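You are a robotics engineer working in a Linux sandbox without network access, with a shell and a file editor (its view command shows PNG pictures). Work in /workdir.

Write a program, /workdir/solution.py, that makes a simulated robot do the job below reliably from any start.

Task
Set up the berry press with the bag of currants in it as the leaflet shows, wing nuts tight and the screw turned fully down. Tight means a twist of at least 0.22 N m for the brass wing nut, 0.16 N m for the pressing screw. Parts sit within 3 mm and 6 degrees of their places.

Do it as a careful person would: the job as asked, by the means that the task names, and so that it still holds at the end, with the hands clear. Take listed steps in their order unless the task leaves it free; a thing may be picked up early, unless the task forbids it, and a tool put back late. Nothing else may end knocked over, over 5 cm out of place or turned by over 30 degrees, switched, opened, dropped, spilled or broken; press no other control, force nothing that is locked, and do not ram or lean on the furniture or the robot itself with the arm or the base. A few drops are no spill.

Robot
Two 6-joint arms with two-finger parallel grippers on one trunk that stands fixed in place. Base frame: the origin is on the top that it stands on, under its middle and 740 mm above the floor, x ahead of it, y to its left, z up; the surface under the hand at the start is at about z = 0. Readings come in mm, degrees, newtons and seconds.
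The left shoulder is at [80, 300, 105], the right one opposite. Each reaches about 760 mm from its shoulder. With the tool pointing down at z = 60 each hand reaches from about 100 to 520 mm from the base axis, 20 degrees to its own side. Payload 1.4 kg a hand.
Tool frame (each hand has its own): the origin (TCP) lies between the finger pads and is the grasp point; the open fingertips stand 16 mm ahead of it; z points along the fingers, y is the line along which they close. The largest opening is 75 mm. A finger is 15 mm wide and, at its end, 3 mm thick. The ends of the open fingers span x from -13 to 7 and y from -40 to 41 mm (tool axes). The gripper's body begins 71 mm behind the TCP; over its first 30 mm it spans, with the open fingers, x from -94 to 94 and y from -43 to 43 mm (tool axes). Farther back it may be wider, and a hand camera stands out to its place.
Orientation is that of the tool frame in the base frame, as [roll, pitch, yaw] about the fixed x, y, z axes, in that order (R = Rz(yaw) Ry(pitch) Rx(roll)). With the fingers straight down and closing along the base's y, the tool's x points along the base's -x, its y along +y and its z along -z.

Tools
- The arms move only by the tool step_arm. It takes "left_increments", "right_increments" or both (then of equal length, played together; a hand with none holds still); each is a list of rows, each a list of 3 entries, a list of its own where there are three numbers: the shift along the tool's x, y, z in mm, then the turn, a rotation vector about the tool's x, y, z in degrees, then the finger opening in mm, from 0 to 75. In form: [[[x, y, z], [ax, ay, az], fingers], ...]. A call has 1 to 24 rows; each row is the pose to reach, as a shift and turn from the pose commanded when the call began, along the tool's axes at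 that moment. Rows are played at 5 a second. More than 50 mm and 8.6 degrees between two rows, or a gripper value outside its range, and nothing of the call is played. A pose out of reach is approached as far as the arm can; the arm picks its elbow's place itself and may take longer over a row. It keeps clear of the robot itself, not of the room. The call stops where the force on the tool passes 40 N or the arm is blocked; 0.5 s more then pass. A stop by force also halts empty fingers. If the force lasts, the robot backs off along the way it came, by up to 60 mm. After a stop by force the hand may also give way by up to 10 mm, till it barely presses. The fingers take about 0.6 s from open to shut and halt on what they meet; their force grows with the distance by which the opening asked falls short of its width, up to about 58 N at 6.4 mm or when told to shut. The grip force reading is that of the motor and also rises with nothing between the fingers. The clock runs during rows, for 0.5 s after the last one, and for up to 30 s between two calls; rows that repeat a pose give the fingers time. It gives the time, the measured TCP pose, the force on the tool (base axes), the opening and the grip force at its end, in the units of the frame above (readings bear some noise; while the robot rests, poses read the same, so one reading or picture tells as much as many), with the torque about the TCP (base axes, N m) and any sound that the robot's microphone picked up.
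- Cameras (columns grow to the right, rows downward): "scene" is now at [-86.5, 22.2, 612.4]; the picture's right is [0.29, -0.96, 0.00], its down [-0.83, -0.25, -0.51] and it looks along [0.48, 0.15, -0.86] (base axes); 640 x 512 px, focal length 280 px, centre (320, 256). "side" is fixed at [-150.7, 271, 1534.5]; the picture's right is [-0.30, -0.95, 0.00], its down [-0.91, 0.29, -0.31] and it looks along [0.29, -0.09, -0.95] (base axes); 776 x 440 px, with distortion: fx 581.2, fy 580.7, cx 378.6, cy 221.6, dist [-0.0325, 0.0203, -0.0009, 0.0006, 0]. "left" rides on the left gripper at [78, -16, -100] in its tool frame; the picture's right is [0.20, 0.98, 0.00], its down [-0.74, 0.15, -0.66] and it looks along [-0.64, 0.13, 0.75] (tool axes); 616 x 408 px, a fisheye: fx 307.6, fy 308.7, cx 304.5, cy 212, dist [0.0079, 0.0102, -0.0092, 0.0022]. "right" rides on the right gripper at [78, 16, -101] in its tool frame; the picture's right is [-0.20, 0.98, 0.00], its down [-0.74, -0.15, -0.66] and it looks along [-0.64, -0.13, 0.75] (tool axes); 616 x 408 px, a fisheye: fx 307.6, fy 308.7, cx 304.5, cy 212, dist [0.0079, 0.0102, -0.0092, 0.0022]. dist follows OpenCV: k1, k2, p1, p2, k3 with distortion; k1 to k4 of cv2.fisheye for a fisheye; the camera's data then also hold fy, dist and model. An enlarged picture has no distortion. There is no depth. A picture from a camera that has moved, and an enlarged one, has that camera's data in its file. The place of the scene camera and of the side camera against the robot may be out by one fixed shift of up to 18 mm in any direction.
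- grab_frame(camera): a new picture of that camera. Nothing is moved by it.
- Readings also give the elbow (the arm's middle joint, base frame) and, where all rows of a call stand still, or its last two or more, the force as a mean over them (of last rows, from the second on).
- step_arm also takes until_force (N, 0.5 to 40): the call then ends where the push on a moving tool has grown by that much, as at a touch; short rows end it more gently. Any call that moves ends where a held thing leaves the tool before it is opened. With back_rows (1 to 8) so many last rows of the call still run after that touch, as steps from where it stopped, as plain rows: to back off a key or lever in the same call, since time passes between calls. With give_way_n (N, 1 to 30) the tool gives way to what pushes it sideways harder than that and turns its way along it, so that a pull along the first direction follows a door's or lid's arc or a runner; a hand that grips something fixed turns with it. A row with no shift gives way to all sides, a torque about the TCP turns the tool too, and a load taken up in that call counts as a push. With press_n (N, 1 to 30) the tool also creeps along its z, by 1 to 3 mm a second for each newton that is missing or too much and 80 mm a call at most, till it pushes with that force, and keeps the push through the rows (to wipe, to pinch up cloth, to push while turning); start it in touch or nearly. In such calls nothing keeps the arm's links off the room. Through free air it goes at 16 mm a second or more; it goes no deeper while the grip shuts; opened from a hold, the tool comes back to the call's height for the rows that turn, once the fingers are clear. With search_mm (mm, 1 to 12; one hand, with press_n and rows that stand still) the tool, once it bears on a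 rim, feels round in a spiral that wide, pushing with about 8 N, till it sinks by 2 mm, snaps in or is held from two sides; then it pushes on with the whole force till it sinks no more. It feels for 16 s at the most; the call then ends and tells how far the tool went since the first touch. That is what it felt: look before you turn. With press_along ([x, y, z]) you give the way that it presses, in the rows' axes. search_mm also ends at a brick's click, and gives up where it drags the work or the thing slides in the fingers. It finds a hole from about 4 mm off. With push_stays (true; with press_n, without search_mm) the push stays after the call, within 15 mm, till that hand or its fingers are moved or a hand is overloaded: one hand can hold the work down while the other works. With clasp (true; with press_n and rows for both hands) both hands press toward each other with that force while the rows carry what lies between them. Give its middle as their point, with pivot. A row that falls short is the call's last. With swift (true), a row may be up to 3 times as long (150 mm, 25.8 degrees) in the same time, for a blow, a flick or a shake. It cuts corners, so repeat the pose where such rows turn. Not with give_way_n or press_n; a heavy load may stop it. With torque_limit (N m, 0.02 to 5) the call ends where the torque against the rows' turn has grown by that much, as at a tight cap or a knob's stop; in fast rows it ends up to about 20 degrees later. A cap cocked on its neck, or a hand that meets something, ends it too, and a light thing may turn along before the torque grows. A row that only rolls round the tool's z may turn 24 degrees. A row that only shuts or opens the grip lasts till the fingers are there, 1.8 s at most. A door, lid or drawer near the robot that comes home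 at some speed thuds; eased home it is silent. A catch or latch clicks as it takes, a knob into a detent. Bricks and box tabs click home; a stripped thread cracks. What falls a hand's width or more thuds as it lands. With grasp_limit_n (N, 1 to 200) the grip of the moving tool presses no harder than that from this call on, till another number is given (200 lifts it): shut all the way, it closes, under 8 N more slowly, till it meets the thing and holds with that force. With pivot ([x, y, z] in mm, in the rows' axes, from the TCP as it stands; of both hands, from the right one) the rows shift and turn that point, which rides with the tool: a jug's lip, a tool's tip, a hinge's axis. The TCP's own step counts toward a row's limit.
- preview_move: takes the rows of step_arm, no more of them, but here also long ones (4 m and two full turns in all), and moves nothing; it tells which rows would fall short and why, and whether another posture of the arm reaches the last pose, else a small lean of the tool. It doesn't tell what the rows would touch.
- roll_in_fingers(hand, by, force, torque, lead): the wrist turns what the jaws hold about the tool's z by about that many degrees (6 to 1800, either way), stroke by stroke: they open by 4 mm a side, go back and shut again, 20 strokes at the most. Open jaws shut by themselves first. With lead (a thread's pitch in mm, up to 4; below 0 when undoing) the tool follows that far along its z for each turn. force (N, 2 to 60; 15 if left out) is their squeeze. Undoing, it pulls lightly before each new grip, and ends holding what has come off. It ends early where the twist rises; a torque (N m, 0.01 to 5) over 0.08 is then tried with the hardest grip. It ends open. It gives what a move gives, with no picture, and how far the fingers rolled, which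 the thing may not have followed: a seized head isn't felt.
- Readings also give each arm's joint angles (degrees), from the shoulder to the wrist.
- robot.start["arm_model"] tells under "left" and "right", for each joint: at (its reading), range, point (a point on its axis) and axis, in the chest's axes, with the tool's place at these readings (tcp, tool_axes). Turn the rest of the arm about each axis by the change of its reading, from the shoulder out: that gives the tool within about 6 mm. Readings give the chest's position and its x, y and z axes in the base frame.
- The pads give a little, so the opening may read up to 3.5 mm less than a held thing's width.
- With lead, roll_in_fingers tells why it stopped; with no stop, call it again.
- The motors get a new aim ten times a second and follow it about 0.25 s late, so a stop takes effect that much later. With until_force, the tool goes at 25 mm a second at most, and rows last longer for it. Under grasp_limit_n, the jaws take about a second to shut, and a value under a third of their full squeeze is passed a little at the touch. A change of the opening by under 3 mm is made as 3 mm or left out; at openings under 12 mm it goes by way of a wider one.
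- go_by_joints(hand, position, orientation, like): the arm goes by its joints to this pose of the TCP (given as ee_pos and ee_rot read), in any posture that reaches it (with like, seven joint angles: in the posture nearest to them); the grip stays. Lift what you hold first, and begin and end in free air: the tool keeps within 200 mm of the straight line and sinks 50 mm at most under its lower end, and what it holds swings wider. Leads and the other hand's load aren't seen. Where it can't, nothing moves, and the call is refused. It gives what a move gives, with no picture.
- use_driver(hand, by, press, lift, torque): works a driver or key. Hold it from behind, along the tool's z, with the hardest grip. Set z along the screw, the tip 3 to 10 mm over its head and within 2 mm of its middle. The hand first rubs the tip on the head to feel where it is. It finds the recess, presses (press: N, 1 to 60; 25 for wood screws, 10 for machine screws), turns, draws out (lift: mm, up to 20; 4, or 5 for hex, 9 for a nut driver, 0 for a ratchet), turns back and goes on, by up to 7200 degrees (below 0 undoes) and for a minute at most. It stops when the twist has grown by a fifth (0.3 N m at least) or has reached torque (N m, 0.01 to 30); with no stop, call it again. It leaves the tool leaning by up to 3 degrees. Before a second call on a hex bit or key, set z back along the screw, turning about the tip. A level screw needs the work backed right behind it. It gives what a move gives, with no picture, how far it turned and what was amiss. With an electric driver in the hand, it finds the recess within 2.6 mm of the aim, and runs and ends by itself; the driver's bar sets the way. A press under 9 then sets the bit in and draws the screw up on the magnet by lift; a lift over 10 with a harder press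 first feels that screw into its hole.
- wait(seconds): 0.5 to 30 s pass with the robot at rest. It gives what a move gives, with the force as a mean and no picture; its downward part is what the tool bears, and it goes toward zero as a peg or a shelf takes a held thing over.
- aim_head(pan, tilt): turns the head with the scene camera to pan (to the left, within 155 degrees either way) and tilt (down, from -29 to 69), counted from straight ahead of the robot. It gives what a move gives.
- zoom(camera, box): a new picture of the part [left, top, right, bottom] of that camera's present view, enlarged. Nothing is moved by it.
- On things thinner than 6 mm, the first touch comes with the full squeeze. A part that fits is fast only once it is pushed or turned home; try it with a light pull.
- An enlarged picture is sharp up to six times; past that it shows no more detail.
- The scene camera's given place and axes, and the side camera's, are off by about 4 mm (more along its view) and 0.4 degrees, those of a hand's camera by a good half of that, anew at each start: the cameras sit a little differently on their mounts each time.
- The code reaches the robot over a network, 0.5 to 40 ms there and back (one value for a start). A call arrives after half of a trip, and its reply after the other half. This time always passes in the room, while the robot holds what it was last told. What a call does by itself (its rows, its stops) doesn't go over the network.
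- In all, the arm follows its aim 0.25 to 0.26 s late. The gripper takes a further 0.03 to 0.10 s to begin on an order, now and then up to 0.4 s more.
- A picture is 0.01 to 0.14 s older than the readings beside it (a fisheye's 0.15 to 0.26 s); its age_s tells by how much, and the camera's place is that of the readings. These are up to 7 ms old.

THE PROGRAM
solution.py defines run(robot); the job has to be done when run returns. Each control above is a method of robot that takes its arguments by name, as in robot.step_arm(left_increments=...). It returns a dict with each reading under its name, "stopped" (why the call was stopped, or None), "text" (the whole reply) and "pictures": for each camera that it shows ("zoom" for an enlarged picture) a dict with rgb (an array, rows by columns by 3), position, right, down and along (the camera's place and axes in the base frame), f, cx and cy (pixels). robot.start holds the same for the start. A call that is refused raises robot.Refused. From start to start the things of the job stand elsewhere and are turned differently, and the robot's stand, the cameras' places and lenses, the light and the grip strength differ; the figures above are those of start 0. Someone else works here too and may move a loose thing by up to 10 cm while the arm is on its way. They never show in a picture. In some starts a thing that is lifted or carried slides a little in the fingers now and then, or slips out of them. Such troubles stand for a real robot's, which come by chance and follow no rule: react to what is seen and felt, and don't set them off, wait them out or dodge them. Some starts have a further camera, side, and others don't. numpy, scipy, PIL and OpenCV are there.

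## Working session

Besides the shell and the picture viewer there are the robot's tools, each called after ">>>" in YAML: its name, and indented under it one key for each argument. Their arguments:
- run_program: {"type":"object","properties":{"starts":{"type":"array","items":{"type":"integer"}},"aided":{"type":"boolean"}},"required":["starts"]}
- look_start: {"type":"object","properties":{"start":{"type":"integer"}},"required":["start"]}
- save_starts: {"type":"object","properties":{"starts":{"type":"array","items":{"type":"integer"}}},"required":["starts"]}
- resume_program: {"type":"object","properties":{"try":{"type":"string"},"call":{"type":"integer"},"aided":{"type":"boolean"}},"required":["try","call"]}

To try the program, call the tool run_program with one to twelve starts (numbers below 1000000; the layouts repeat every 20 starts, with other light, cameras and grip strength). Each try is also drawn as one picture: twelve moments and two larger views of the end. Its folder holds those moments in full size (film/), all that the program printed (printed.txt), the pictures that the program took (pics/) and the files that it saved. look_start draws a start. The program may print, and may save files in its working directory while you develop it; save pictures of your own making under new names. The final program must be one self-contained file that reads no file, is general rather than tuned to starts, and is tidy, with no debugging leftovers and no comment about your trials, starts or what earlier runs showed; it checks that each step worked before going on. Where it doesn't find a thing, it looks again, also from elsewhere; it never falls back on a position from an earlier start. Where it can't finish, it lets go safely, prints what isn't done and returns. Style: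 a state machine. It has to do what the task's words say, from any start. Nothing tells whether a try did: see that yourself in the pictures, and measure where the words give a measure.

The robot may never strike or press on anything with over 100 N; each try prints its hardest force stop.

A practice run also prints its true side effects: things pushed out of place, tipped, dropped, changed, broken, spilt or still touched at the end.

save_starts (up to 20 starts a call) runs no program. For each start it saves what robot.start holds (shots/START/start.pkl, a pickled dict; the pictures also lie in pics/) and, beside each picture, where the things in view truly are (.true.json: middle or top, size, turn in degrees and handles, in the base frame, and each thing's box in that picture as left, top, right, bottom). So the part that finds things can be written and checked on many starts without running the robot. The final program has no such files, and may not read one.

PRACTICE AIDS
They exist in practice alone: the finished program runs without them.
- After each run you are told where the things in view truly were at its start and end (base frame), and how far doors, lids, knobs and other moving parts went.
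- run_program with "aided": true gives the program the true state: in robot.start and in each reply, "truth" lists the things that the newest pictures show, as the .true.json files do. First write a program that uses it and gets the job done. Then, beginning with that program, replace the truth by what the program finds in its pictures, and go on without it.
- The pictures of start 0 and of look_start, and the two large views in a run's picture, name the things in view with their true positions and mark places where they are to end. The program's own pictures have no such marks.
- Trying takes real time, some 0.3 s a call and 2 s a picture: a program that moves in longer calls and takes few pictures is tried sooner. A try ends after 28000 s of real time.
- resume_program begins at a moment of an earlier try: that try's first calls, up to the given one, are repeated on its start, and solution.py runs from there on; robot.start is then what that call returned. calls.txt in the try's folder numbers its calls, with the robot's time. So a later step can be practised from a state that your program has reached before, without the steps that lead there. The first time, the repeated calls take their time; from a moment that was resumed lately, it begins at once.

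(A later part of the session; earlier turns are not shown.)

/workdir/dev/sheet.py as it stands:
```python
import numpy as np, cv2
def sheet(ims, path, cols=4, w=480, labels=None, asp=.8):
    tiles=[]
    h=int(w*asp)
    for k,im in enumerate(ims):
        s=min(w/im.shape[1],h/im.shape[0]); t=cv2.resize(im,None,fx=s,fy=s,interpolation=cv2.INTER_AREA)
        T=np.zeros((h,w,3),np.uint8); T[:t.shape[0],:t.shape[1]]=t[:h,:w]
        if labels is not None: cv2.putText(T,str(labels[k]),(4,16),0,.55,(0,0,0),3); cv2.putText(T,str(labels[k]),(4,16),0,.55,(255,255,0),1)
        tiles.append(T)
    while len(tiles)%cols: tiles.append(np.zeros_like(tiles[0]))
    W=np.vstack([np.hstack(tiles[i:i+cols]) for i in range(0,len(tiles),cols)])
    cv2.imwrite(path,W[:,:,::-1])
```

```bash
cd /workdir/dev && sed -n 330,600p src/i_job*; cat x_dev.py
```

```text
        """How far a part is from its place, as a share of what is put up with."""
        kind = kind_of(name)
        pose = inv(shift(z=-step.travel) @ step.seat) @ self.belief.relative(name, "press")
        turned = wrap(yaw_of(pose), kind.period) if kind.period and not step.travel else 0
        middle = kind.shape.centre * (1 if step.kind == "half" else (0, 0, 1))
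        shifted = (apply(pose, [middle])[0] - middle) * (1, 1, 0.7)
        return max(norm(shifted) / PLACE_SHIFT, np.hypot(turned, tilt_of(pose)) / PLACE_TURN)

    def lugs(self):
        """For both halves, how far the lugs that still have to be pinned are from their places."""
        lugs = np.outer((1,) if "front pin" in self.done else (1, -1), (LUG_SPACING, 0, 0)) + (0, 0, HALF_SEAT + TOP_LUG)
        return np.array([apply(self.belief.relative(self.done[title], "press") @ inv(self.seats[title]), lugs) - lugs
                         for title in BASKET])[..., :2]

    def lug_gap(self):
        return norm(np.subtract(*self.lugs())).max() if self.step and self.step.kind == "pin" else 0

    def review(self):
        """Take up again a step whose part is not quite in its place, while it can still be got at."""
        count = len(self.done)
        if any(step.title not in self.done for step in STEPS[:count]):
            return
        steps = [step for k, step in enumerate(STEPS[:count])
                 if k == count - 1 or step.kind == "pin" or step.kind == "half" and STEPS[count - 1].title == "back pin"]
        faults = [step.title for step in steps if not step.travel and self.astray(step, self.done[step.title]) > 1]
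        if self.lug_gap() > LUG_MISS:
            faults = [BASKET[k] for k in np.argsort(-norm(self.lugs()).max(1))] + faults
        for title in faults:
            if self.corrections[title] < MOST_CORRECTIONS:
                self.corrections[title] += 1
                del self.done[title]
                return

    def inspect(self, picture):
        """Measure the press, the basket and the present part. Says if that was seen."""
        self.eyes.measure(picture, "press")
        for name in self.done.values():
            if name.startswith(("half", "pin")):
                self.watch(picture, name)
        return self.eyes.follow(picture, self.name, None, (2, 2, 8, 3, 3, 3))

    def check(self):
        """See that the part has come to rest in its place, and that those before it have kept theirs."""
        seen = self.inspect(self.rig.picture(self.hand))
        if self.kind == "pin":
            seen = self.inspect(self.overlook(self.belief.middle("press"))) or seen
        if not seen and not self.seek_seated():
            raise Trouble(f"the {self.kind} is not to be seen in its place")
        if not self.step.travel:
            self.seats[self.step.title] = self.move.seat
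            self.done[self.step.title] = self.name
        return self.plan

    # ---- turning the nuts

    def height_left(self):
        return self.belief.relative(self.name, "press")[2, 3] - self.step.seat[2, 3] + self.step.travel

    def turned(self, degrees, pitch, doubt):
        """Note that the threaded part has been turned clockwise."""
        place = self.belief.places[self.name]
        place.remainder = place.remainder @ shift(z=-pitch * degrees / 360) @ turn(Z, -degrees)
        self.belief.loosen(self.name, (0.03, 0.03, 0.05 + pitch / 20, 0.05, 0.05, doubt))

    def find_seated(self, picture, heights, yaws, least=GOOD_MATCH):
        """Look for the part in its place, at these heights and turns from its seat. Says if it is there."""
        poses = inv(self.belief.pose("press")) @ self.anchor() @ self.step.seat @ shift(z=heights)[:, None] @ turn(Z, yaws)
        sigmas = (0.5, 0.5, 1.5, 0.8, 0.8, 12) if self.step.travel else (2.5, 2.5, 2, 2, 2, 12 * bool(kind_of(self.name).period))
        return self.eyes.choose(picture, self.name, "press", poses.reshape(-1, 4, 4), sigmas, least)

    def look_at_thread(self, afresh=False):
        picture = self.rig.picture(self.hand)
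        self.eyes.measure(picture, "press")
        if afresh or not self.eyes.follow(picture, self.name, None, (0.5, 0.5, 2, 0.5, 0.5, 25)):
            yaws = yaw_of(self.belief.relative(self.name, "press")) + np.arange(0, 180, 30)
            if not self.find_seated(picture, [self.height_left() - self.step.travel], yaws):
                raise Trouble(f"the {self.kind} is not to be seen on its thread")

    def around(self, bearings, up=0):
        """The readings for the turning tool at bearings about the threaded part."""
        centre = shift(*self.belief.pose(self.name)[:3, 3])
        return self.rig.readings_for(self.hand, self.turning.tools(centre @ shift(z=up), bearings))

    def bearing(self):
        return self.turning.bearing(self.belief.pose(self.name), self.belief.pose(self.hand))

    def resistance(self):
        """The torque about the threaded part's axis that the tool meets in turning clockwise."""
        lever = (self.belief.pose(self.hand)[:3, 3] - self.belief.pose(self.name)[:3, 3]) / 1000
        return self.rig.reply[self.hand + "_moment"][2] + np.cross(lever, self.rig.force(self.hand))[2]

    def enter(self, bearing, gap):
        """Bring the turning tool down beside the threaded part."""
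        self.take_hand(self.turning.hand)
        self.rig.grip(self.hand, gap, grasp_limit_n=10)
        self.rig.go(self.hand, solve(shoulder(self.hand), self.around(bearing, ENTRY_HEIGHT)))
        self.look_at_thread(afresh=True)
        self.rig.line(self.hand, self.around(bearing), 40)
        self.rig.settle(self.hand)
        self.look_at_thread()

    def leave(self):
        """Let go of the threaded part, and count it as done if it is down."""
        self.rig.nudge(self.hand, (0, 0, ENTRY_HEIGHT), 40)
        self.look_at_thread()
        if self.height_left() > 2.5:
            raise Trouble(f"the {self.kind} is stuck {self.height_left():.0f} mm above its seat")
        if self.kind == "screw":
            self.inspect(self.overlook(self.belief.middle("press")))
        self.done[self.step.title] = self.name
        return self.plan

    def prepare_nut(self):
        self.turning = plan_strokes(self.belief, self.name, self.height_left())
        self.enter(self.turning.entry, NUT_OPENING)
        return self.wind

    def swing(self, end, stride, sink=0, **options):
        start = self.bearing()
        shares = np.r_[np.linspace(0, 1, int(abs(end - start) / stride) + 2)[1:], 1]
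        return self.rig.play(self.hand, self.around(start + shares * (end - start), -sink * shares), **options)

    def wind(self):
        """One stroke: take the nut by its hub or across its wings, and swing round it."""
        hand, turning = self.hand, self.turning
        if len(turning.drags) > MOST_STROKES:
            raise Trouble("the nut turns without getting tight")
        bearings = np.arange(turning.first, turning.last, -2)
        skews = abs(wrap(bearings - yaw_of(self.belief.pose(self.name)), 180))
        start = bearings[np.argmax((skews < 18) | (skews > 82))]
        self.swing(start, 7.5)
        self.rig.settle(hand)
        self.rig.grip(hand, 0, grasp_limit_n=60)
        start, slow = self.bearing(), self.height_left() < 1.3
        stopped = self.swing(turning.last, 2.5 if slow else 7.5, NUT_PITCH * (start - turning.last) / 360, torque_limit=0.2)
        tight = stopped and self.height_left() < 3 and self.tighten_nut()
        if not stopped:
            turning.drags.append(self.resistance())
        self.turned(start - self.bearing(), NUT_PITCH, 5)
        self.rig.grip(hand, NUT_OPENING)
        if tight:
            self.swing(turning.entry, 7.5)
            return self.leave
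        turning.drags += [0.1] * bool(stopped)
        self.look_at_thread()
        return self.wind

    def tighten_nut(self):
        """Twist on in small steps till the nut is tight. Says if it is."""
        needed, pivot = NUT_TWIST + self.turning.drag, shift(*self.belief.pose(self.name)[:3, 3] - self.rig.offset(self.hand))
        for _ in range(14):
            if self.resistance() > needed or self.bearing() < self.turning.last - 3:
                break
            if self.rig.line(self.hand, pivot @ turn(Z, -1.5) @ inv(pivot) @ self.rig.aim[self.hand], 20):
                break
        tight = self.resistance() > needed
        self.rig.line(self.hand, self.rig.read[self.hand], 20)
        return tight

    # ---- turning the screw

    def bar(self):
        """The bearing of that end of the screw's bar which is pushed away from the robot."""
        return self.turning.entry + wrap(yaw_of(self.belief.pose(self.name)) - self.turning.entry, 180)

    def prepare_screw(self):
        self.turning = plan_stirring(self.belief, self.name, self.height_left())
        self.enter(self.bar() + 55, 0)
        return self.stir

    def follow_bar(self):
        """Note how far the fingers have pushed the bar on."""
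        ahead = wrap(yaw_of(self.belief.pose(self.name)) - self.bearing() + BAR_LEAD - 30, 180) + 30
        self.turned(max(ahead, 0), SCREW_PITCH, 4)

    def stir(self):
        """Push the screw's bar round with the shut fingers, till it holds them back."""
        turning, bearing = self.turning, self.bearing()
        for _ in range(3):
            if len(turning.drags) > MOST_STIRS:
                raise Trouble("the screw turns without getting tight")
            angles = np.linspace(0, 40 if self.height_left() < 2.5 else 60, 4)[1:]
            stopped = self.rig.play(self.hand, self.around(bearing - angles, -SCREW_PITCH * angles / 360))
            bearing -= angles[-1]
            self.follow_bar()
            if stopped or wrap(self.bearing() - bearing) > 28:
                return self.tighten_screw
            turning.drags.append(self.resistance())
        self.look_at_thread()
        return self.stir

    def tighten_screw(self):
        """Push the bar on, away from the robot, where the fingers can't ride up on it, till the screw is tight."""
        hand = self.hand
        self.rig.line(hand, self.around(self.bearing() + 25), 40)
        self.look_at_thread()
        if abs(wrap(self.bar() + 45 - self.bearing())) > 90:
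            self.rig.nudge(hand, (0, 0, ENTRY_HEIGHT), 40)
            self.enter(self.bar() + 45, 0)
        start, needed = self.bar(), SCREW_TWIST + self.turning.drag
        self.rig.line(hand, self.around(start + np.array([BAR_LEAD, 5])), 30)
        for _ in range(14):
            tangent = -turn(Z, self.bearing() - BAR_LEAD)[:3, 1]
            if self.resistance() > needed or wrap(start - self.bearing()) > 15 or self.rig.nudge(hand, 3.5 * tangent):
                break
        tight = self.resistance() > needed
        self.follow_bar()
        self.rig.line(hand, self.around(self.bearing() + 25), 40)
        if tight:
            return self.leave
        self.turning.drags += [self.turning.drag] * 5
        self.look_at_thread()
        return self.stir

    # ---- when something has gone wrong, and at the end

    def recover(self):
        hand = self.hand
        if hand and self.belief.held_by(hand):
            if not self.gripping():
                self.rig.pause(1)
                return self.hunt
            self.look(SLIP)
            if self.way is CORRECTION:
                return self.release
            return self.set_aside if self.troubles[self.step.title] % 3 == 0 else self.carry
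        if hand and not self.rig.parked(hand):
            self.rig.relax(hand)
            self.rig.grip(hand, min(self.rig.gap[hand] + 20, WIDE_OPEN))
            self.rig.nudge(hand, (0, 0, 15))
        if self.name in self.belief.places and self.name not in self.done.values():
            if self.move:
                self.banned.append((self.move.hand, self.move.grasp))
            self.park()
            if not self.eyes.glance(self.name, on_top(self.name, 3, 10)):
                return self.hunt
        return self.plan

    def set_aside(self):
        """Put the held part down on the table, to take it afresh."""
        self.banned.append((self.hand, self.move.grasp))
        move = plan_rest(self.belief, self.name, self.hand, self.move.grasp)
        if move:
            self.move, self.way = move, SET_DOWN
        return self.carry

    def give_up(self):
        if self.hand and self.belief.held_by(self.hand) and self.gripping():
            self.set_aside()
            self.carry()
            self.fit()
            self.release()
        return self.finish

    def finish(self):
        for hand in SIDE:
            if self.belief.held_by(hand):
                self.rig.grip(hand, WIDE_OPEN)
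                del self.belief.places[self.belief.held_by(hand)]
        self.park()
        return self.report

    def report(self):
        undone = [step.title for step in STEPS
                  if step.title not in self.done or self.astray(step, self.done[step.title]) > 3 / PLACE_SHIFT]
        print("Not done: " + ", ".join(undone) if undone else "The press is set up.")


def run(robot):
    Job(robot).run()
# ======================= development hooks
import pickle as _pk, time as _tm, glob as _gl, os as _os, sys as _sys, types as _ty, traceback as _tb, json as _js
np.set_printoptions(precision=1,suppress=True,linewidth=200)
_CFG=_js.load(open('/workdir/dev/cfg.json'))
_LOG=open('log.txt','w',buffering=1); _S={'n':0,'t':0.,'pic':0}
def log(*a): print(f"[{_S['n']} {_S['t']:.0f}]",*a,file=_LOG)
def _f(v): return ' '.join(f'{x:.1f}' for x in v)
class _Proxy:
    def __init__(s,r): s._r=r; s.start=r.start; s.Refused=r.Refused
    def __getattr__(s,k):
        def call(**a):
            r=getattr(s._r,k)(**a); _S['n']+=1
            _S['t']=r.get('time',_S['t'])
            if r.get('truth'): _S['truth']=r['truth']
            if k not in('grab_frame','zoom','aim_head'):
                h=a.get('hand') or ('left' if 'left_increments' in a else 'right'); rows=a.get(h+'_increments')
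                opt=' '.join(f'{x}={np.round(y,2) if not isinstance(y,str) else y}' for x,y in a.items() if not x.endswith('increments'))
                extra=[l for l in r['text'].split('\n') if l and not l.startswith(('left_','right_','time','chest','head','left joints allow','right joints allow'))]
                log('  >',k,h[0],(f'{len(rows)}r {_f(rows[-1][0])} | {_f(rows[-1][1])} g{rows[-1][2]:.0f}' if rows else ''),opt or '','@',_f(r[h+'_ee_pos']),'F',_f(r[h+'_ft_force']),'M',' '.join(f'{x:.2f}' for x in r[h+'_moment']),'gap',r[h+'_finger_gap'],r[h+'_grasp_force'],(r['stopped'] or '')[:130],' / '.join(l for l in extra if not l.startswith(('stopped in','stops so far')))[:300])
            return r
        return call
def _draw(eyes,pic,name,tag):
    b=eyes.belief; im=pic.rgb.copy()
    if name in b.places:
        T=inv(b.eye(pic))@b.pose(name); f=Fit(pic,kind_of(name).shape,T,np.zeros((6,6)),eyes.cover(pic,name))
        for u,v in f.trace(T)[1].round().astype(int): im[v,u]=(0,255,255)
    _os.makedirs('ov',exist_ok=True); cv2.imwrite(f"ov/{_S['n']:04d}_{name.replace(' ','')}_{tag}.jpg",im[:,:,::-1],[1,92])
_m0,_ab0,_id0=Eyes.match,Eyes.absorb,Eyes.identify
def _match(s,p,n):
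    r=_m0(s,p,n); _S['m']=r; return r
def _absorb(s,*m): _S['m']=m; return _ab0(s,*m)
def _seer(f0):
    def _measure(s,p,n,*a,**k):
        ok=f0(s,p,n,*a,**k); f,pose=_S['m'][:2]; b=s.belief; par=b.places[n].parent
        c=shift(*kind_of(n).shape.centre)
        log('    see',p.camera[0],n,'OK' if ok else 'NO',f'q{f.quality:.2f} n{f.points} inn {_f(untwist(inv(pose@c)@f.pose@c))}' if f else '',f'| on {par} {_f(b.value(n))}',f"| press {_f(untwist(b.relative(n,'press')))}" if 'press' in b.places and n!='press' and norm(b.relative(n,'press')[:2,3])<125 else f'| at {_f(b.pose(n)[:3,3])}')
        if _CFG.get('draw') and (n not in('press',) or not ok or _CFG['draw']>1): _draw(s,p,n,'ok' if ok else 'no')
        return ok
    return _measure
def _identify(s,n,v):
    ok=_id0(s,n,v); log('    identify',n,(f"q{_S['m'][0].quality:.2f} " if _S['m'][0] else '')+_f(s.belief.middle(n)) if ok else 'NO'); return ok
Eyes.match,Eyes.absorb,Eyes.identify,Eyes.measure,Eyes.follow=_match,_absorb,_identify,_seer(Eyes.measure),_seer(Eyes.follow)
class _P(_pk.Pickler):
    def persistent_id(s,o):
        if isinstance(o,_Proxy): return 'robot'
        if isinstance(o,type) and globals().get(o.__name__) is o and o.__module__==__name__: return 'c:'+o.__name__
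class _U(_pk.Unpickler):
    def persistent_load(s,i): return s.robot if i=='robot' else globals()[i[2:]]
def _save(job,state):
    _os.makedirs('st',exist_ok=True); rig=job.rig; reply=rig.reply; rig.reply={k:v for k,v in reply.items() if k!='pictures'}
    view=rig.view; v=Picture.__new__(Picture); v.__dict__.update({k:x for k,x in view.__dict__.items() if k not in('image','edges','light')}); v.rgb=None; rig.view=v
    with open(f"st/{_S['n']:04d}_{_S['t']:.2f}_{state}.pkl",'wb') as f: _P(f).dump(job)
    rig.reply,rig.view=reply,view
def _wrap_state(name):
    f0=getattr(Job,name)
    def f(s,*a):
        if not a:
            if _S.get('saved')!=_S['n'] and _sys._getframe(1).f_code.co_name=='run': _save(s,name); _S['saved']=_S['n']
            m=s.move
            log('==',name,'|',s.step.title if s.step else 'END',s.name,(f'{m.hand} lean {m.grasp.lean} w{m.grasp.width} cost {m.cost:.1f} final {m.final}' if m and name=='approach' else ''),f'wall {_tm.time()-_S["w"]:.0f}')
            if name=='plan' and len(s.done)>=_CFG.get('stop',99): return None
        try: return f0(s,*a)
        except Trouble as e: log('!! Trouble',e); raise
    f.__name__=name; setattr(Job,name,f)
for _n in _CFG['states']:
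    if hasattr(Job,_n): _wrap_state(_n)
_p0=Rig.picture
def _picture(s,c):
    p=_p0(s,c)
    if _CFG.get('keep') and c!='scene':
        _os.makedirs('kp',exist_ok=True)
        with open(f"kp/{_S['n']:04d}.pkl",'wb') as f: _P(f).dump((s.belief,dict(s.gap),p))
    return p
Rig.picture=_picture
def run(robot):
    _S['w']=_tm.time(); r=_Proxy(robot); t=robot.start['time']; _S['t']=t
    try:
        if t<0.5: job=Job(r); job.run()
        else:
            start=_os.getcwd().split('_start')[-1].split('_')[0]; best=None
            for f in sorted(_gl.glob(f'/workdir/runs/*_start{start}/st/*.pkl')+_gl.glob(f'/workdir/runs/*_start{start}_*/st/*.pkl')):
                n,tt,state=_os.path.basename(f)[:-4].split('_',2)
                if abs(float(tt)-t)<0.9 and int(n)==_CFG.get('call',int(n)):
                    u=_U(open(f,'rb')); u.robot=r; j=u.load()
                    d=sum(norm(j.rig.read[h][:3,3]-robot.start[h+'_ee_pos']) for h in SIDE if h+'_ee_pos' in robot.start)+abs(float(tt)-t)
                    if best is None or d<=best[0]: best=(d,f,j,int(n),state)
            d,f,job,_S['n'],state=best; log('resumed',f,d); state=_CFG.get('state') or state
            for k,v in _CFG.get('set',{}).items(): job.__dict__.setdefault(k,eval(v))
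            job.begin=getattr(job,state) if hasattr(job,state) else _ty.MethodType(globals()[state],job); b=job.begin; del job.begin
            Job.begin=lambda s:b(); job.run()
    except Exception as e: log(_tb.format_exc()); print(repr(e)[:200])
    log('FINAL',{k:_f(untwist(job.belief.relative(v,'press'))) for k,v in job.done.items()})
    print('done',len(job.done),dict(job.troubles),dict(job.corrections),f"sim {_S['t']:.0f} wall {_tm.time()-_S['w']:.0f} calls {_S['n']} rss {__import__('resource').getrusage(0).ru_maxrss>>10}")
```

```bash
cd /workdir/dev && cat sstat.py | head -30; cat cfg.json; cat cf; for r in 030 031 032 033 034; do python3 sstat.py $r 2>&1 | head -30; done; cat offl.py; cat t5.py
```

```text
import glob,re,sys,numpy as np
np.set_printoptions(precision=1,suppress=True)
for f in sorted(glob.glob('/workdir/runs/*/log.txt')):
    run=f.split('/')[-2]
    if int(run[:3])<int(sys.argv[1]): continue
    state=None; last={}
    for l in open(f):
        m=re.match(r'\[(\d+) \d+\] == (\w+)',l)
        if m:
            state=m[2]
            if state=='grasp': last={}
            continue
        if 'held thing left' in l and '>' in l: print(run,l.split(']')[0],'DROP',state,re.search(r'@ \S+ \S+ \S+',l)[0],list(last))
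        m=re.match(r'\[(\d+) \d+\]\s+see . (\w+ ?\d?) (OK|NO) q(\S+) n\d+ inn (.*) \| on (left|right) (.*?) \|',l)
        if m:
            v=np.array(m[7].split(),float); d=v-last.get(m[2],0); last[m[2]]=v
            if state in('carry','grasp') and (np.linalg.norm(d[:3])>3.5 or np.linalg.norm(d[3:5])>4 or m[3]=='NO'): print(run,m[1],state,m[2],m[3],m[4],d)
{"draw": 1, "stop": 99, "states": ["survey", "calibrate", "sweep", "plan", "approach", "grasp", "carry", "fit", "release", "hunt", "search", "check", "prepare_nut", "wind", "tighten_nut", "prepare_screw", "stir", "tighten_screw", "leave", "recover", "set_aside", "give_up", "finish"], "keep": 0}#!/usr/bin/env python3
import json,sys
c=json.load(open('/workdir/dev/cfg.json'))
for k in ('call','state','set'): c.pop(k,None)
c['stop']=99
for a in sys.argv[1:]:
    k,v=a.split('=',1)
    try: c[k]=json.loads(v)
    except ValueError: c[k]=v
json.dump(c,open('/workdir/dev/cfg.json','w'))
030_start28 [110 158 DROP grasp @ 175.7 318.2 120.6 []
030_start28 [139 201 DROP carry @ 252.6 369.1 221.7 ['half 1']
030_start29 117 carry half 2 NO 0.35 [0.  0.  0.1 0.  0.  0. ]
030_start29 120 carry half 2 NO 0.41 [ 0.1  0.  -0.1  0.   0.   0. ]
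030_start29 124 carry half 2 NO 0.42 [0. 0. 0. 0. 0. 0.]
030_start29 127 carry half 2 NO 0.43 [0. 0. 0. 0. 0. 0.]
030_start29 130 carry half 2 NO 0.46 [0. 0. 0. 0. 0. 0.]
030_start29 133 carry half 2 NO 0.44 [0. 0. 0. 0. 0. 0.]
030_start29 136 carry half 2 OK 0.61 [  0.1  -2.4   2.5 -12.2  -3.3  -1.5]
030_start29 189 carry half 2 OK 0.71 [ 1.4 -0.1 -0.6 -1.4 -8.1 -0.5]
030_start32 [198 254 DROP carry @ 374.4 -147.3 260.3 ['pin 2']
030_start33 189 carry pin 2 OK 0.93 [ 4.   0.9 -2.1  0.5  1.   0. ]
030_start33 308 carry yoke OK 0.65 [ 3.   1.8 -0.5 -0.7 -0.3  8.2]
030_start35 [62 100 DROP carry @ 502.9 197.6 110.1 ['grid']
030_start35 90 carry grid OK 0.62 [ 0.1  0.1 -3.7  1.  -0.7 -0.2]
030_start35 161 carry half 1 OK 0.65 [-1.   0.2 -5.   1.7 -6.  -0.2]
030_start35 [176 254 DROP fit @ 361.6 -209.9 158.5 ['half 1']
030_start35 289 carry pin 2 OK 0.82 [ 3.   0.6 -2.7  0.4  0.7  0. ]
030_start35 307 carry pin 2 OK 0.63 [ 0.9 -0.1  0.9  0.5  4.2 -0.4]
030_start35 313 carry pin 2 OK 0.73 [ 0.1 -0.2 -3.9  0.3  1.6 -0.3]
034_start36 89 carry half 2 OK 0.68 [-2.4  0.2 -5.2  0.8 -0.2  0.3]
034_start36 115 carry half 1 OK 0.62 [ 1.3  0.  -5.5 -1.7  3.1 -2.3]
034_start36 [270 319 DROP grasp @ 269.2 -366.3 134.3 []
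034_start36 [402 489 DROP grasp @ 266.4 -367.1 128.6 []
034_start39 120 carry half 2 OK 0.62 [-1.2 -0.2 -0.8 -0.5  4.5 -0.1]
034_start39 [193 262 DROP grasp @ 304.8 -335.0 131.2 []
034_start39 897 carry screw OK 0.86 [-1.1 -0.8 -1.  -4.1  1.3  0.5]
034_start40 [119 182 DROP carry @ 256.4 293.2 158.9 ['half 2']
034_start41 473 grasp nut 2 OK 0.63 [ 0.2  0.5 -1.1  0.4  4.6  2.3]
034_start41 641 grasp screw OK 0.64 [-0.1  0.9 -0.6  4.4  0.2 -0.1]
034_start36 89 carry half 2 OK 0.68 [-2.4  0.2 -5.2  0.8 -0.2  0.3]
034_start36 115 carry half 1 OK 0.62 [ 1.3  0.  -5.5 -1.7  3.1 -2.3]
034_start36 [270 319 DROP grasp @ 269.2 -366.3 134.3 []
034_start36 [402 489 DROP grasp @ 266.4 -367.1 128.6 []
034_start39 120 carry half 2 OK 0.62 [-1.2 -0.2 -0.8 -0.5  4.5 -0.1]
034_start39 [193 262 DROP grasp @ 304.8 -335.0 131.2 []
034_start39 897 carry screw OK 0.86 [-1.1 -0.8 -1.  -4.1  1.3  0.5]
034_start40 [119 182 DROP carry @ 256.4 293.2 158.9 ['half 2']
034_start41 473 grasp nut 2 OK 0.63 [ 0.2  0.5 -1.1  0.4  4.6  2.3]
034_start41 641 grasp screw OK 0.64 [-0.1  0.9 -0.6  4.4  0.2 -0.1]
034_start43 301 grasp pin 2 OK 0.92 [ 0.1 -0.2  4.2  0.5 -4.  -0.1]
034_start43 [384 430 DROP carry @ 248.0 -89.7 182.1 ['disc']
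034_start43 [397 454 DROP grasp @ 233.5 -114.8 53.7 []
034_start43 816 carry screw OK 0.63 [-1.7  0.4  2.  -8.1 -3.8  0. ]
034_start36 89 carry half 2 OK 0.68 [-2.4  0.2 -5.2  0.8 -0.2  0.3]
034_start36 115 carry half 1 OK 0.62 [ 1.3  0.  -5.5 -1.7  3.1 -2.3]
034_start36 [270 319 DROP grasp @ 269.2 -366.3 134.3 []
034_start36 [402 489 DROP grasp @ 266.4 -367.1 128.6 []
034_start39 120 carry half 2 OK 0.62 [-1.2 -0.2 -0.8 -0.5  4.5 -0.1]
034_start39 [193 262 DROP grasp @ 304.8 -335.0 131.2 []
034_start39 897 carry screw OK 0.86 [-1.1 -0.8 -1.  -4.1  1.3  0.5]
034_start40 [119 182 DROP carry @ 256.4 293.2 158.9 ['half 2']
034_start41 473 grasp nut 2 OK 0.63 [ 0.2  0.5 -1.1  0.4  4.6  2.3]
034_start41 641 grasp screw OK 0.64 [-0.1  0.9 -0.6  4.4  0.2 -0.1]
034_start43 301 grasp pin 2 OK 0.92 [ 0.1 -0.2  4.2  0.5 -4.  -0.1]
034_start43 [384 430 DROP carry @ 248.0 -89.7 182.1 ['disc']
034_start43 [397 454 DROP grasp @ 233.5 -114.8 53.7 []
034_start43 816 carry screw OK 0.63 [-1.7  0.4  2.  -8.1 -3.8  0. ]
034_start36 89 carry half 2 OK 0.68 [-2.4  0.2 -5.2  0.8 -0.2  0.3]
034_start36 115 carry half 1 OK 0.62 [ 1.3  0.  -5.5 -1.7  3.1 -2.3]
034_start36 [270 319 DROP grasp @ 269.2 -366.3 134.3 []
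034_start36 [402 489 DROP grasp @ 266.4 -367.1 128.6 []
034_start39 120 carry half 2 OK 0.62 [-1.2 -0.2 -0.8 -0.5  4.5 -0.1]
034_start39 [193 262 DROP grasp @ 304.8 -335.0 131.2 []
034_start39 897 carry screw OK 0.86 [-1.1 -0.8 -1.  -4.1  1.3  0.5]
034_start40 [119 182 DROP carry @ 256.4 293.2 158.9 ['half 2']
034_start41 473 grasp nut 2 OK 0.63 [ 0.2  0.5 -1.1  0.4  4.6  2.3]
034_start41 641 grasp screw OK 0.64 [-0.1  0.9 -0.6  4.4  0.2 -0.1]
034_start43 301 grasp pin 2 OK 0.92 [ 0.1 -0.2  4.2  0.5 -4.  -0.1]
034_start43 [384 430 DROP carry @ 248.0 -89.7 182.1 ['disc']
034_start43 [397 454 DROP grasp @ 233.5 -114.8 53.7 []
034_start43 816 carry screw OK 0.63 [-1.7  0.4  2.  -8.1 -3.8  0. ]
034_start36 89 carry half 2 OK 0.68 [-2.4  0.2 -5.2  0.8 -0.2  0.3]
034_start36 115 carry half 1 OK 0.62 [ 1.3  0.  -5.5 -1.7  3.1 -2.3]
034_start36 [270 319 DROP grasp @ 269.2 -366.3 134.3 []
034_start36 [402 489 DROP grasp @ 266.4 -367.1 128.6 []
034_start39 120 carry half 2 OK 0.62 [-1.2 -0.2 -0.8 -0.5  4.5 -0.1]
034_start39 [193 262 DROP grasp @ 304.8 -335.0 131.2 []
034_start39 897 carry screw OK 0.86 [-1.1 -0.8 -1.  -4.1  1.3  0.5]
034_start40 [119 182 DROP carry @ 256.4 293.2 158.9 ['half 2']
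034_start41 473 grasp nut 2 OK 0.63 [ 0.2  0.5 -1.1  0.4  4.6  2.3]
034_start41 641 grasp screw OK 0.64 [-0.1  0.9 -0.6  4.4  0.2 -0.1]
034_start43 301 grasp pin 2 OK 0.92 [ 0.1 -0.2  4.2  0.5 -4.  -0.1]
034_start43 [384 430 DROP carry @ 248.0 -89.7 182.1 ['disc']
034_start43 [397 454 DROP grasp @ 233.5 -114.8 53.7 []
034_start43 816 carry screw OK 0.63 [-1.7  0.4  2.  -8.1 -3.8  0. ]
from sol import *
import sol,pickle,time,json,glob
from sheet import sheet
np.set_printoptions(precision=2,suppress=True,linewidth=170)
def truth(s):
    th={}
    for f in glob.glob(f'/workdir/shots/{s%20}/pics/*.true.json'):
        for t in json.load(open(f))['things']: th[(t['name'],tuple(t['centre']))]=t
    out={}
    for t in th.values():
        n=t['name']; k=[k for k in('holder','grid','half','pin','bag','disc','yoke','nut','screw','leaflet','basin') if k in n][0]
        c=t['centre']; T=shift(c[0],c[1])@turn(Z,t['yaw'])
        if k in('grid','yoke'): T=T@turn(Z,90)
        if k=='half': T=T@turn(Z,180)@shift(-26.5)
        if k=='pin': T=T@shift(z=6)
        if k=='screw': T=T@KINDS['screw'].rests[0]@shift(z=-43) if t['tilt']>45 else T@shift(z=6)
        if k=='screw' and t['tilt']>45: T[2,3]=6.6
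        if k=='leaflet': T=T@turn(Z,90)@shift(-96)
        if k in('half','pin','nut'): k+=' 2' if k+' 1' in out else ' 1'
        out[k]=T
    return out
class FakeRig:
    def __init__(s,b): s.belief=b; s.gap={h:75 for h in SIDE}
def mkpic(d):
    p=Picture.__new__(Picture); p.__dict__.update(d); p.camera='scene'; return p
def draw(eyes,pic,names=None,scale=1):
    b=eyes.belief; im=cv2.resize(pic.rgb,None,fx=scale,fy=scale,interpolation=cv2.INTER_CUBIC).copy()
    for n in names or b.places:
        T=inv(b.eye(pic))@b.pose(n); f=Fit(pic,kind_of(n).shape,T,np.zeros((6,6)),eyes.cover(pic,n))
        for u,v in ((f.trace(T)[1]+.5)*scale-.5).round().astype(int): im[v,u]=(0,255,255)
    return im
def load(s):
    L=pickle.load(open(f'/workdir/runs/006_start{s}/log.pkl','rb'))[:-1]
    b=Belief(); b.joints=L[0][2]; return b,Eyes(FakeRig(b)),{t:mkpic(d) for t,d,_ in L}
STARTS=[0,1,2,3,4,6,7,8,10,13,15,17]
import os
class _U(pickle.Unpickler):
    def persistent_load(s,i): return None if i=='robot' else getattr(sol,i[2:])
def state(run,n=None):
    fs=sorted(glob.glob(f'/workdir/runs/{run}/st/*.pkl')); fs=[f for f in fs if n is None or int(os.path.basename(f)[:4])<=n]
    return _U(open(fs[-1],'rb')).load()
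def picture(run,n):
    f=glob.glob(f'/workdir/runs/{run}/pics/{n:03d}_*.json')[0]; d=json.load(open(f)); d['rgb']=cv2.imread(f[:-4]+'png')[:,:,::-1].copy()
    c=f[:-5].split('_')[-1]; return Picture('scene' if c=='zoom' else c,d)
from offl import *
import sys
PR={0:(350,150),1:(300,-100),2:(350,250),3:(350,50),4:(350,200),5:(350,-50),6:(350,150),7:(350,-250),8:(350,250),9:(350,50),10:(350,-50),11:(300,0),12:(350,50),13:(350,-50),14:(350,50),15:(350,-150),16:(350,-50),17:(350,200),18:(350,200),19:(350,-50)}
def world(s):
    b=Belief(); b.joints={h:park_joints(h) for h in SIDE}
    for n,T in truth(s).items(): b.put(n,'table',T,np.zeros(6))
    b.put('press','table',shift(*PR[s]),np.zeros(6))
    for n in ('pin 1','pin 2','screw'):
        if n in b.places and 'holder' in b.places and tilt_of(b.pose(n))<10: b.put(n,'holder',b.relative(n,'holder'),np.zeros(6))
    return b
def job(b):
    j=Job.__new__(Job); j.belief=b; j.done={}; j.seats={}; j.banned=[]; j.troubles=Counter(); j.corrections=Counter(); j.take_hand=lambda h:None; return j
def walk(s,only='all',b=None):
    b=b or world(s); j=job(b); t0=time.time(); out=[]
    for step in STEPS:
        k=step.kind; txt=''; n=next(n for n in PARTS if n.startswith(k) and n not in j.done.values())
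        if not any(x.startswith(k) and x not in j.done.values() for x in b.places): out.append(n+' ?'); j.done[step.title]=n; j.seats[step.title]=step.seat; b.put(n,'press',step.seat,np.zeros(6)); continue
        for it in range(4 if only=='all' or k in only else 0):
            try: j.plan()
            except Trouble: txt+='NONE'; break
            m=j.move; n=j.name; h=m.hand
            txt+=f"{h[0]}{m.grasp.lean}"+(f"w{m.grasp.width:.0f}z{m.grasp.frame[2,3]:.0f}" if k in('grid','screw') else '')+f"({m.cost:.1f})"
            if Room(b,h).route(b.joints_for(h,j.grasping(HOVER)),m.grasp.opening) is None: txt+='[NOPICK]'
            b.joints[h]=b.joints_for(h,shift(z=m.lift)@j.grasping())
            r=Room(b,h,[n]).route(b.joints_for(h,j.target(j.way[0])@m.grasp.tool),m.grasp.width,apply(inv(m.grasp.tool),kind_of(n).shape.cloud(7)))
            txt+='[NOWAY]' if r is None else ''
            b.joints[h]=park_joints(h)
            if m.final: break
            b.put(n,'table',m.seat,np.zeros(6)); txt+='>'
        b.put(n,'press',step.seat,np.zeros(6)); j.name=n
        if step.travel and txt:
            try:
                t=(plan_strokes if k=='nut' else plan_stirring)(b,n,step.travel); txt+=f"/{t.hand[0]}{t.first-t.last:.0f}"
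                j.turning=t; j.hand=t.hand
                q=b.joints_for(t.hand,t.tools(shift(*b.pose(n)[:3,3])@shift(z=ENTRY_HEIGHT),t.entry))
                if joint_room(q)<2 or Room(b,t.hand).route(q,54*(k=='nut')) is None: txt+='[NOENTRY]'
            except Trouble: txt+='/NOTURN'
        b.put(n,'press',step.seat@shift(z=-step.travel),np.zeros(6)); j.done[step.title]=n; j.seats[step.title]=step.seat
        if txt: out.append(k[:2]+':'+txt)
    print(s,' '.join(out),round(time.time()-t0),flush=True)
if __name__=='__main__':
  for s in map(int,sys.argv[2:]): walk(s,sys.argv[1])
```

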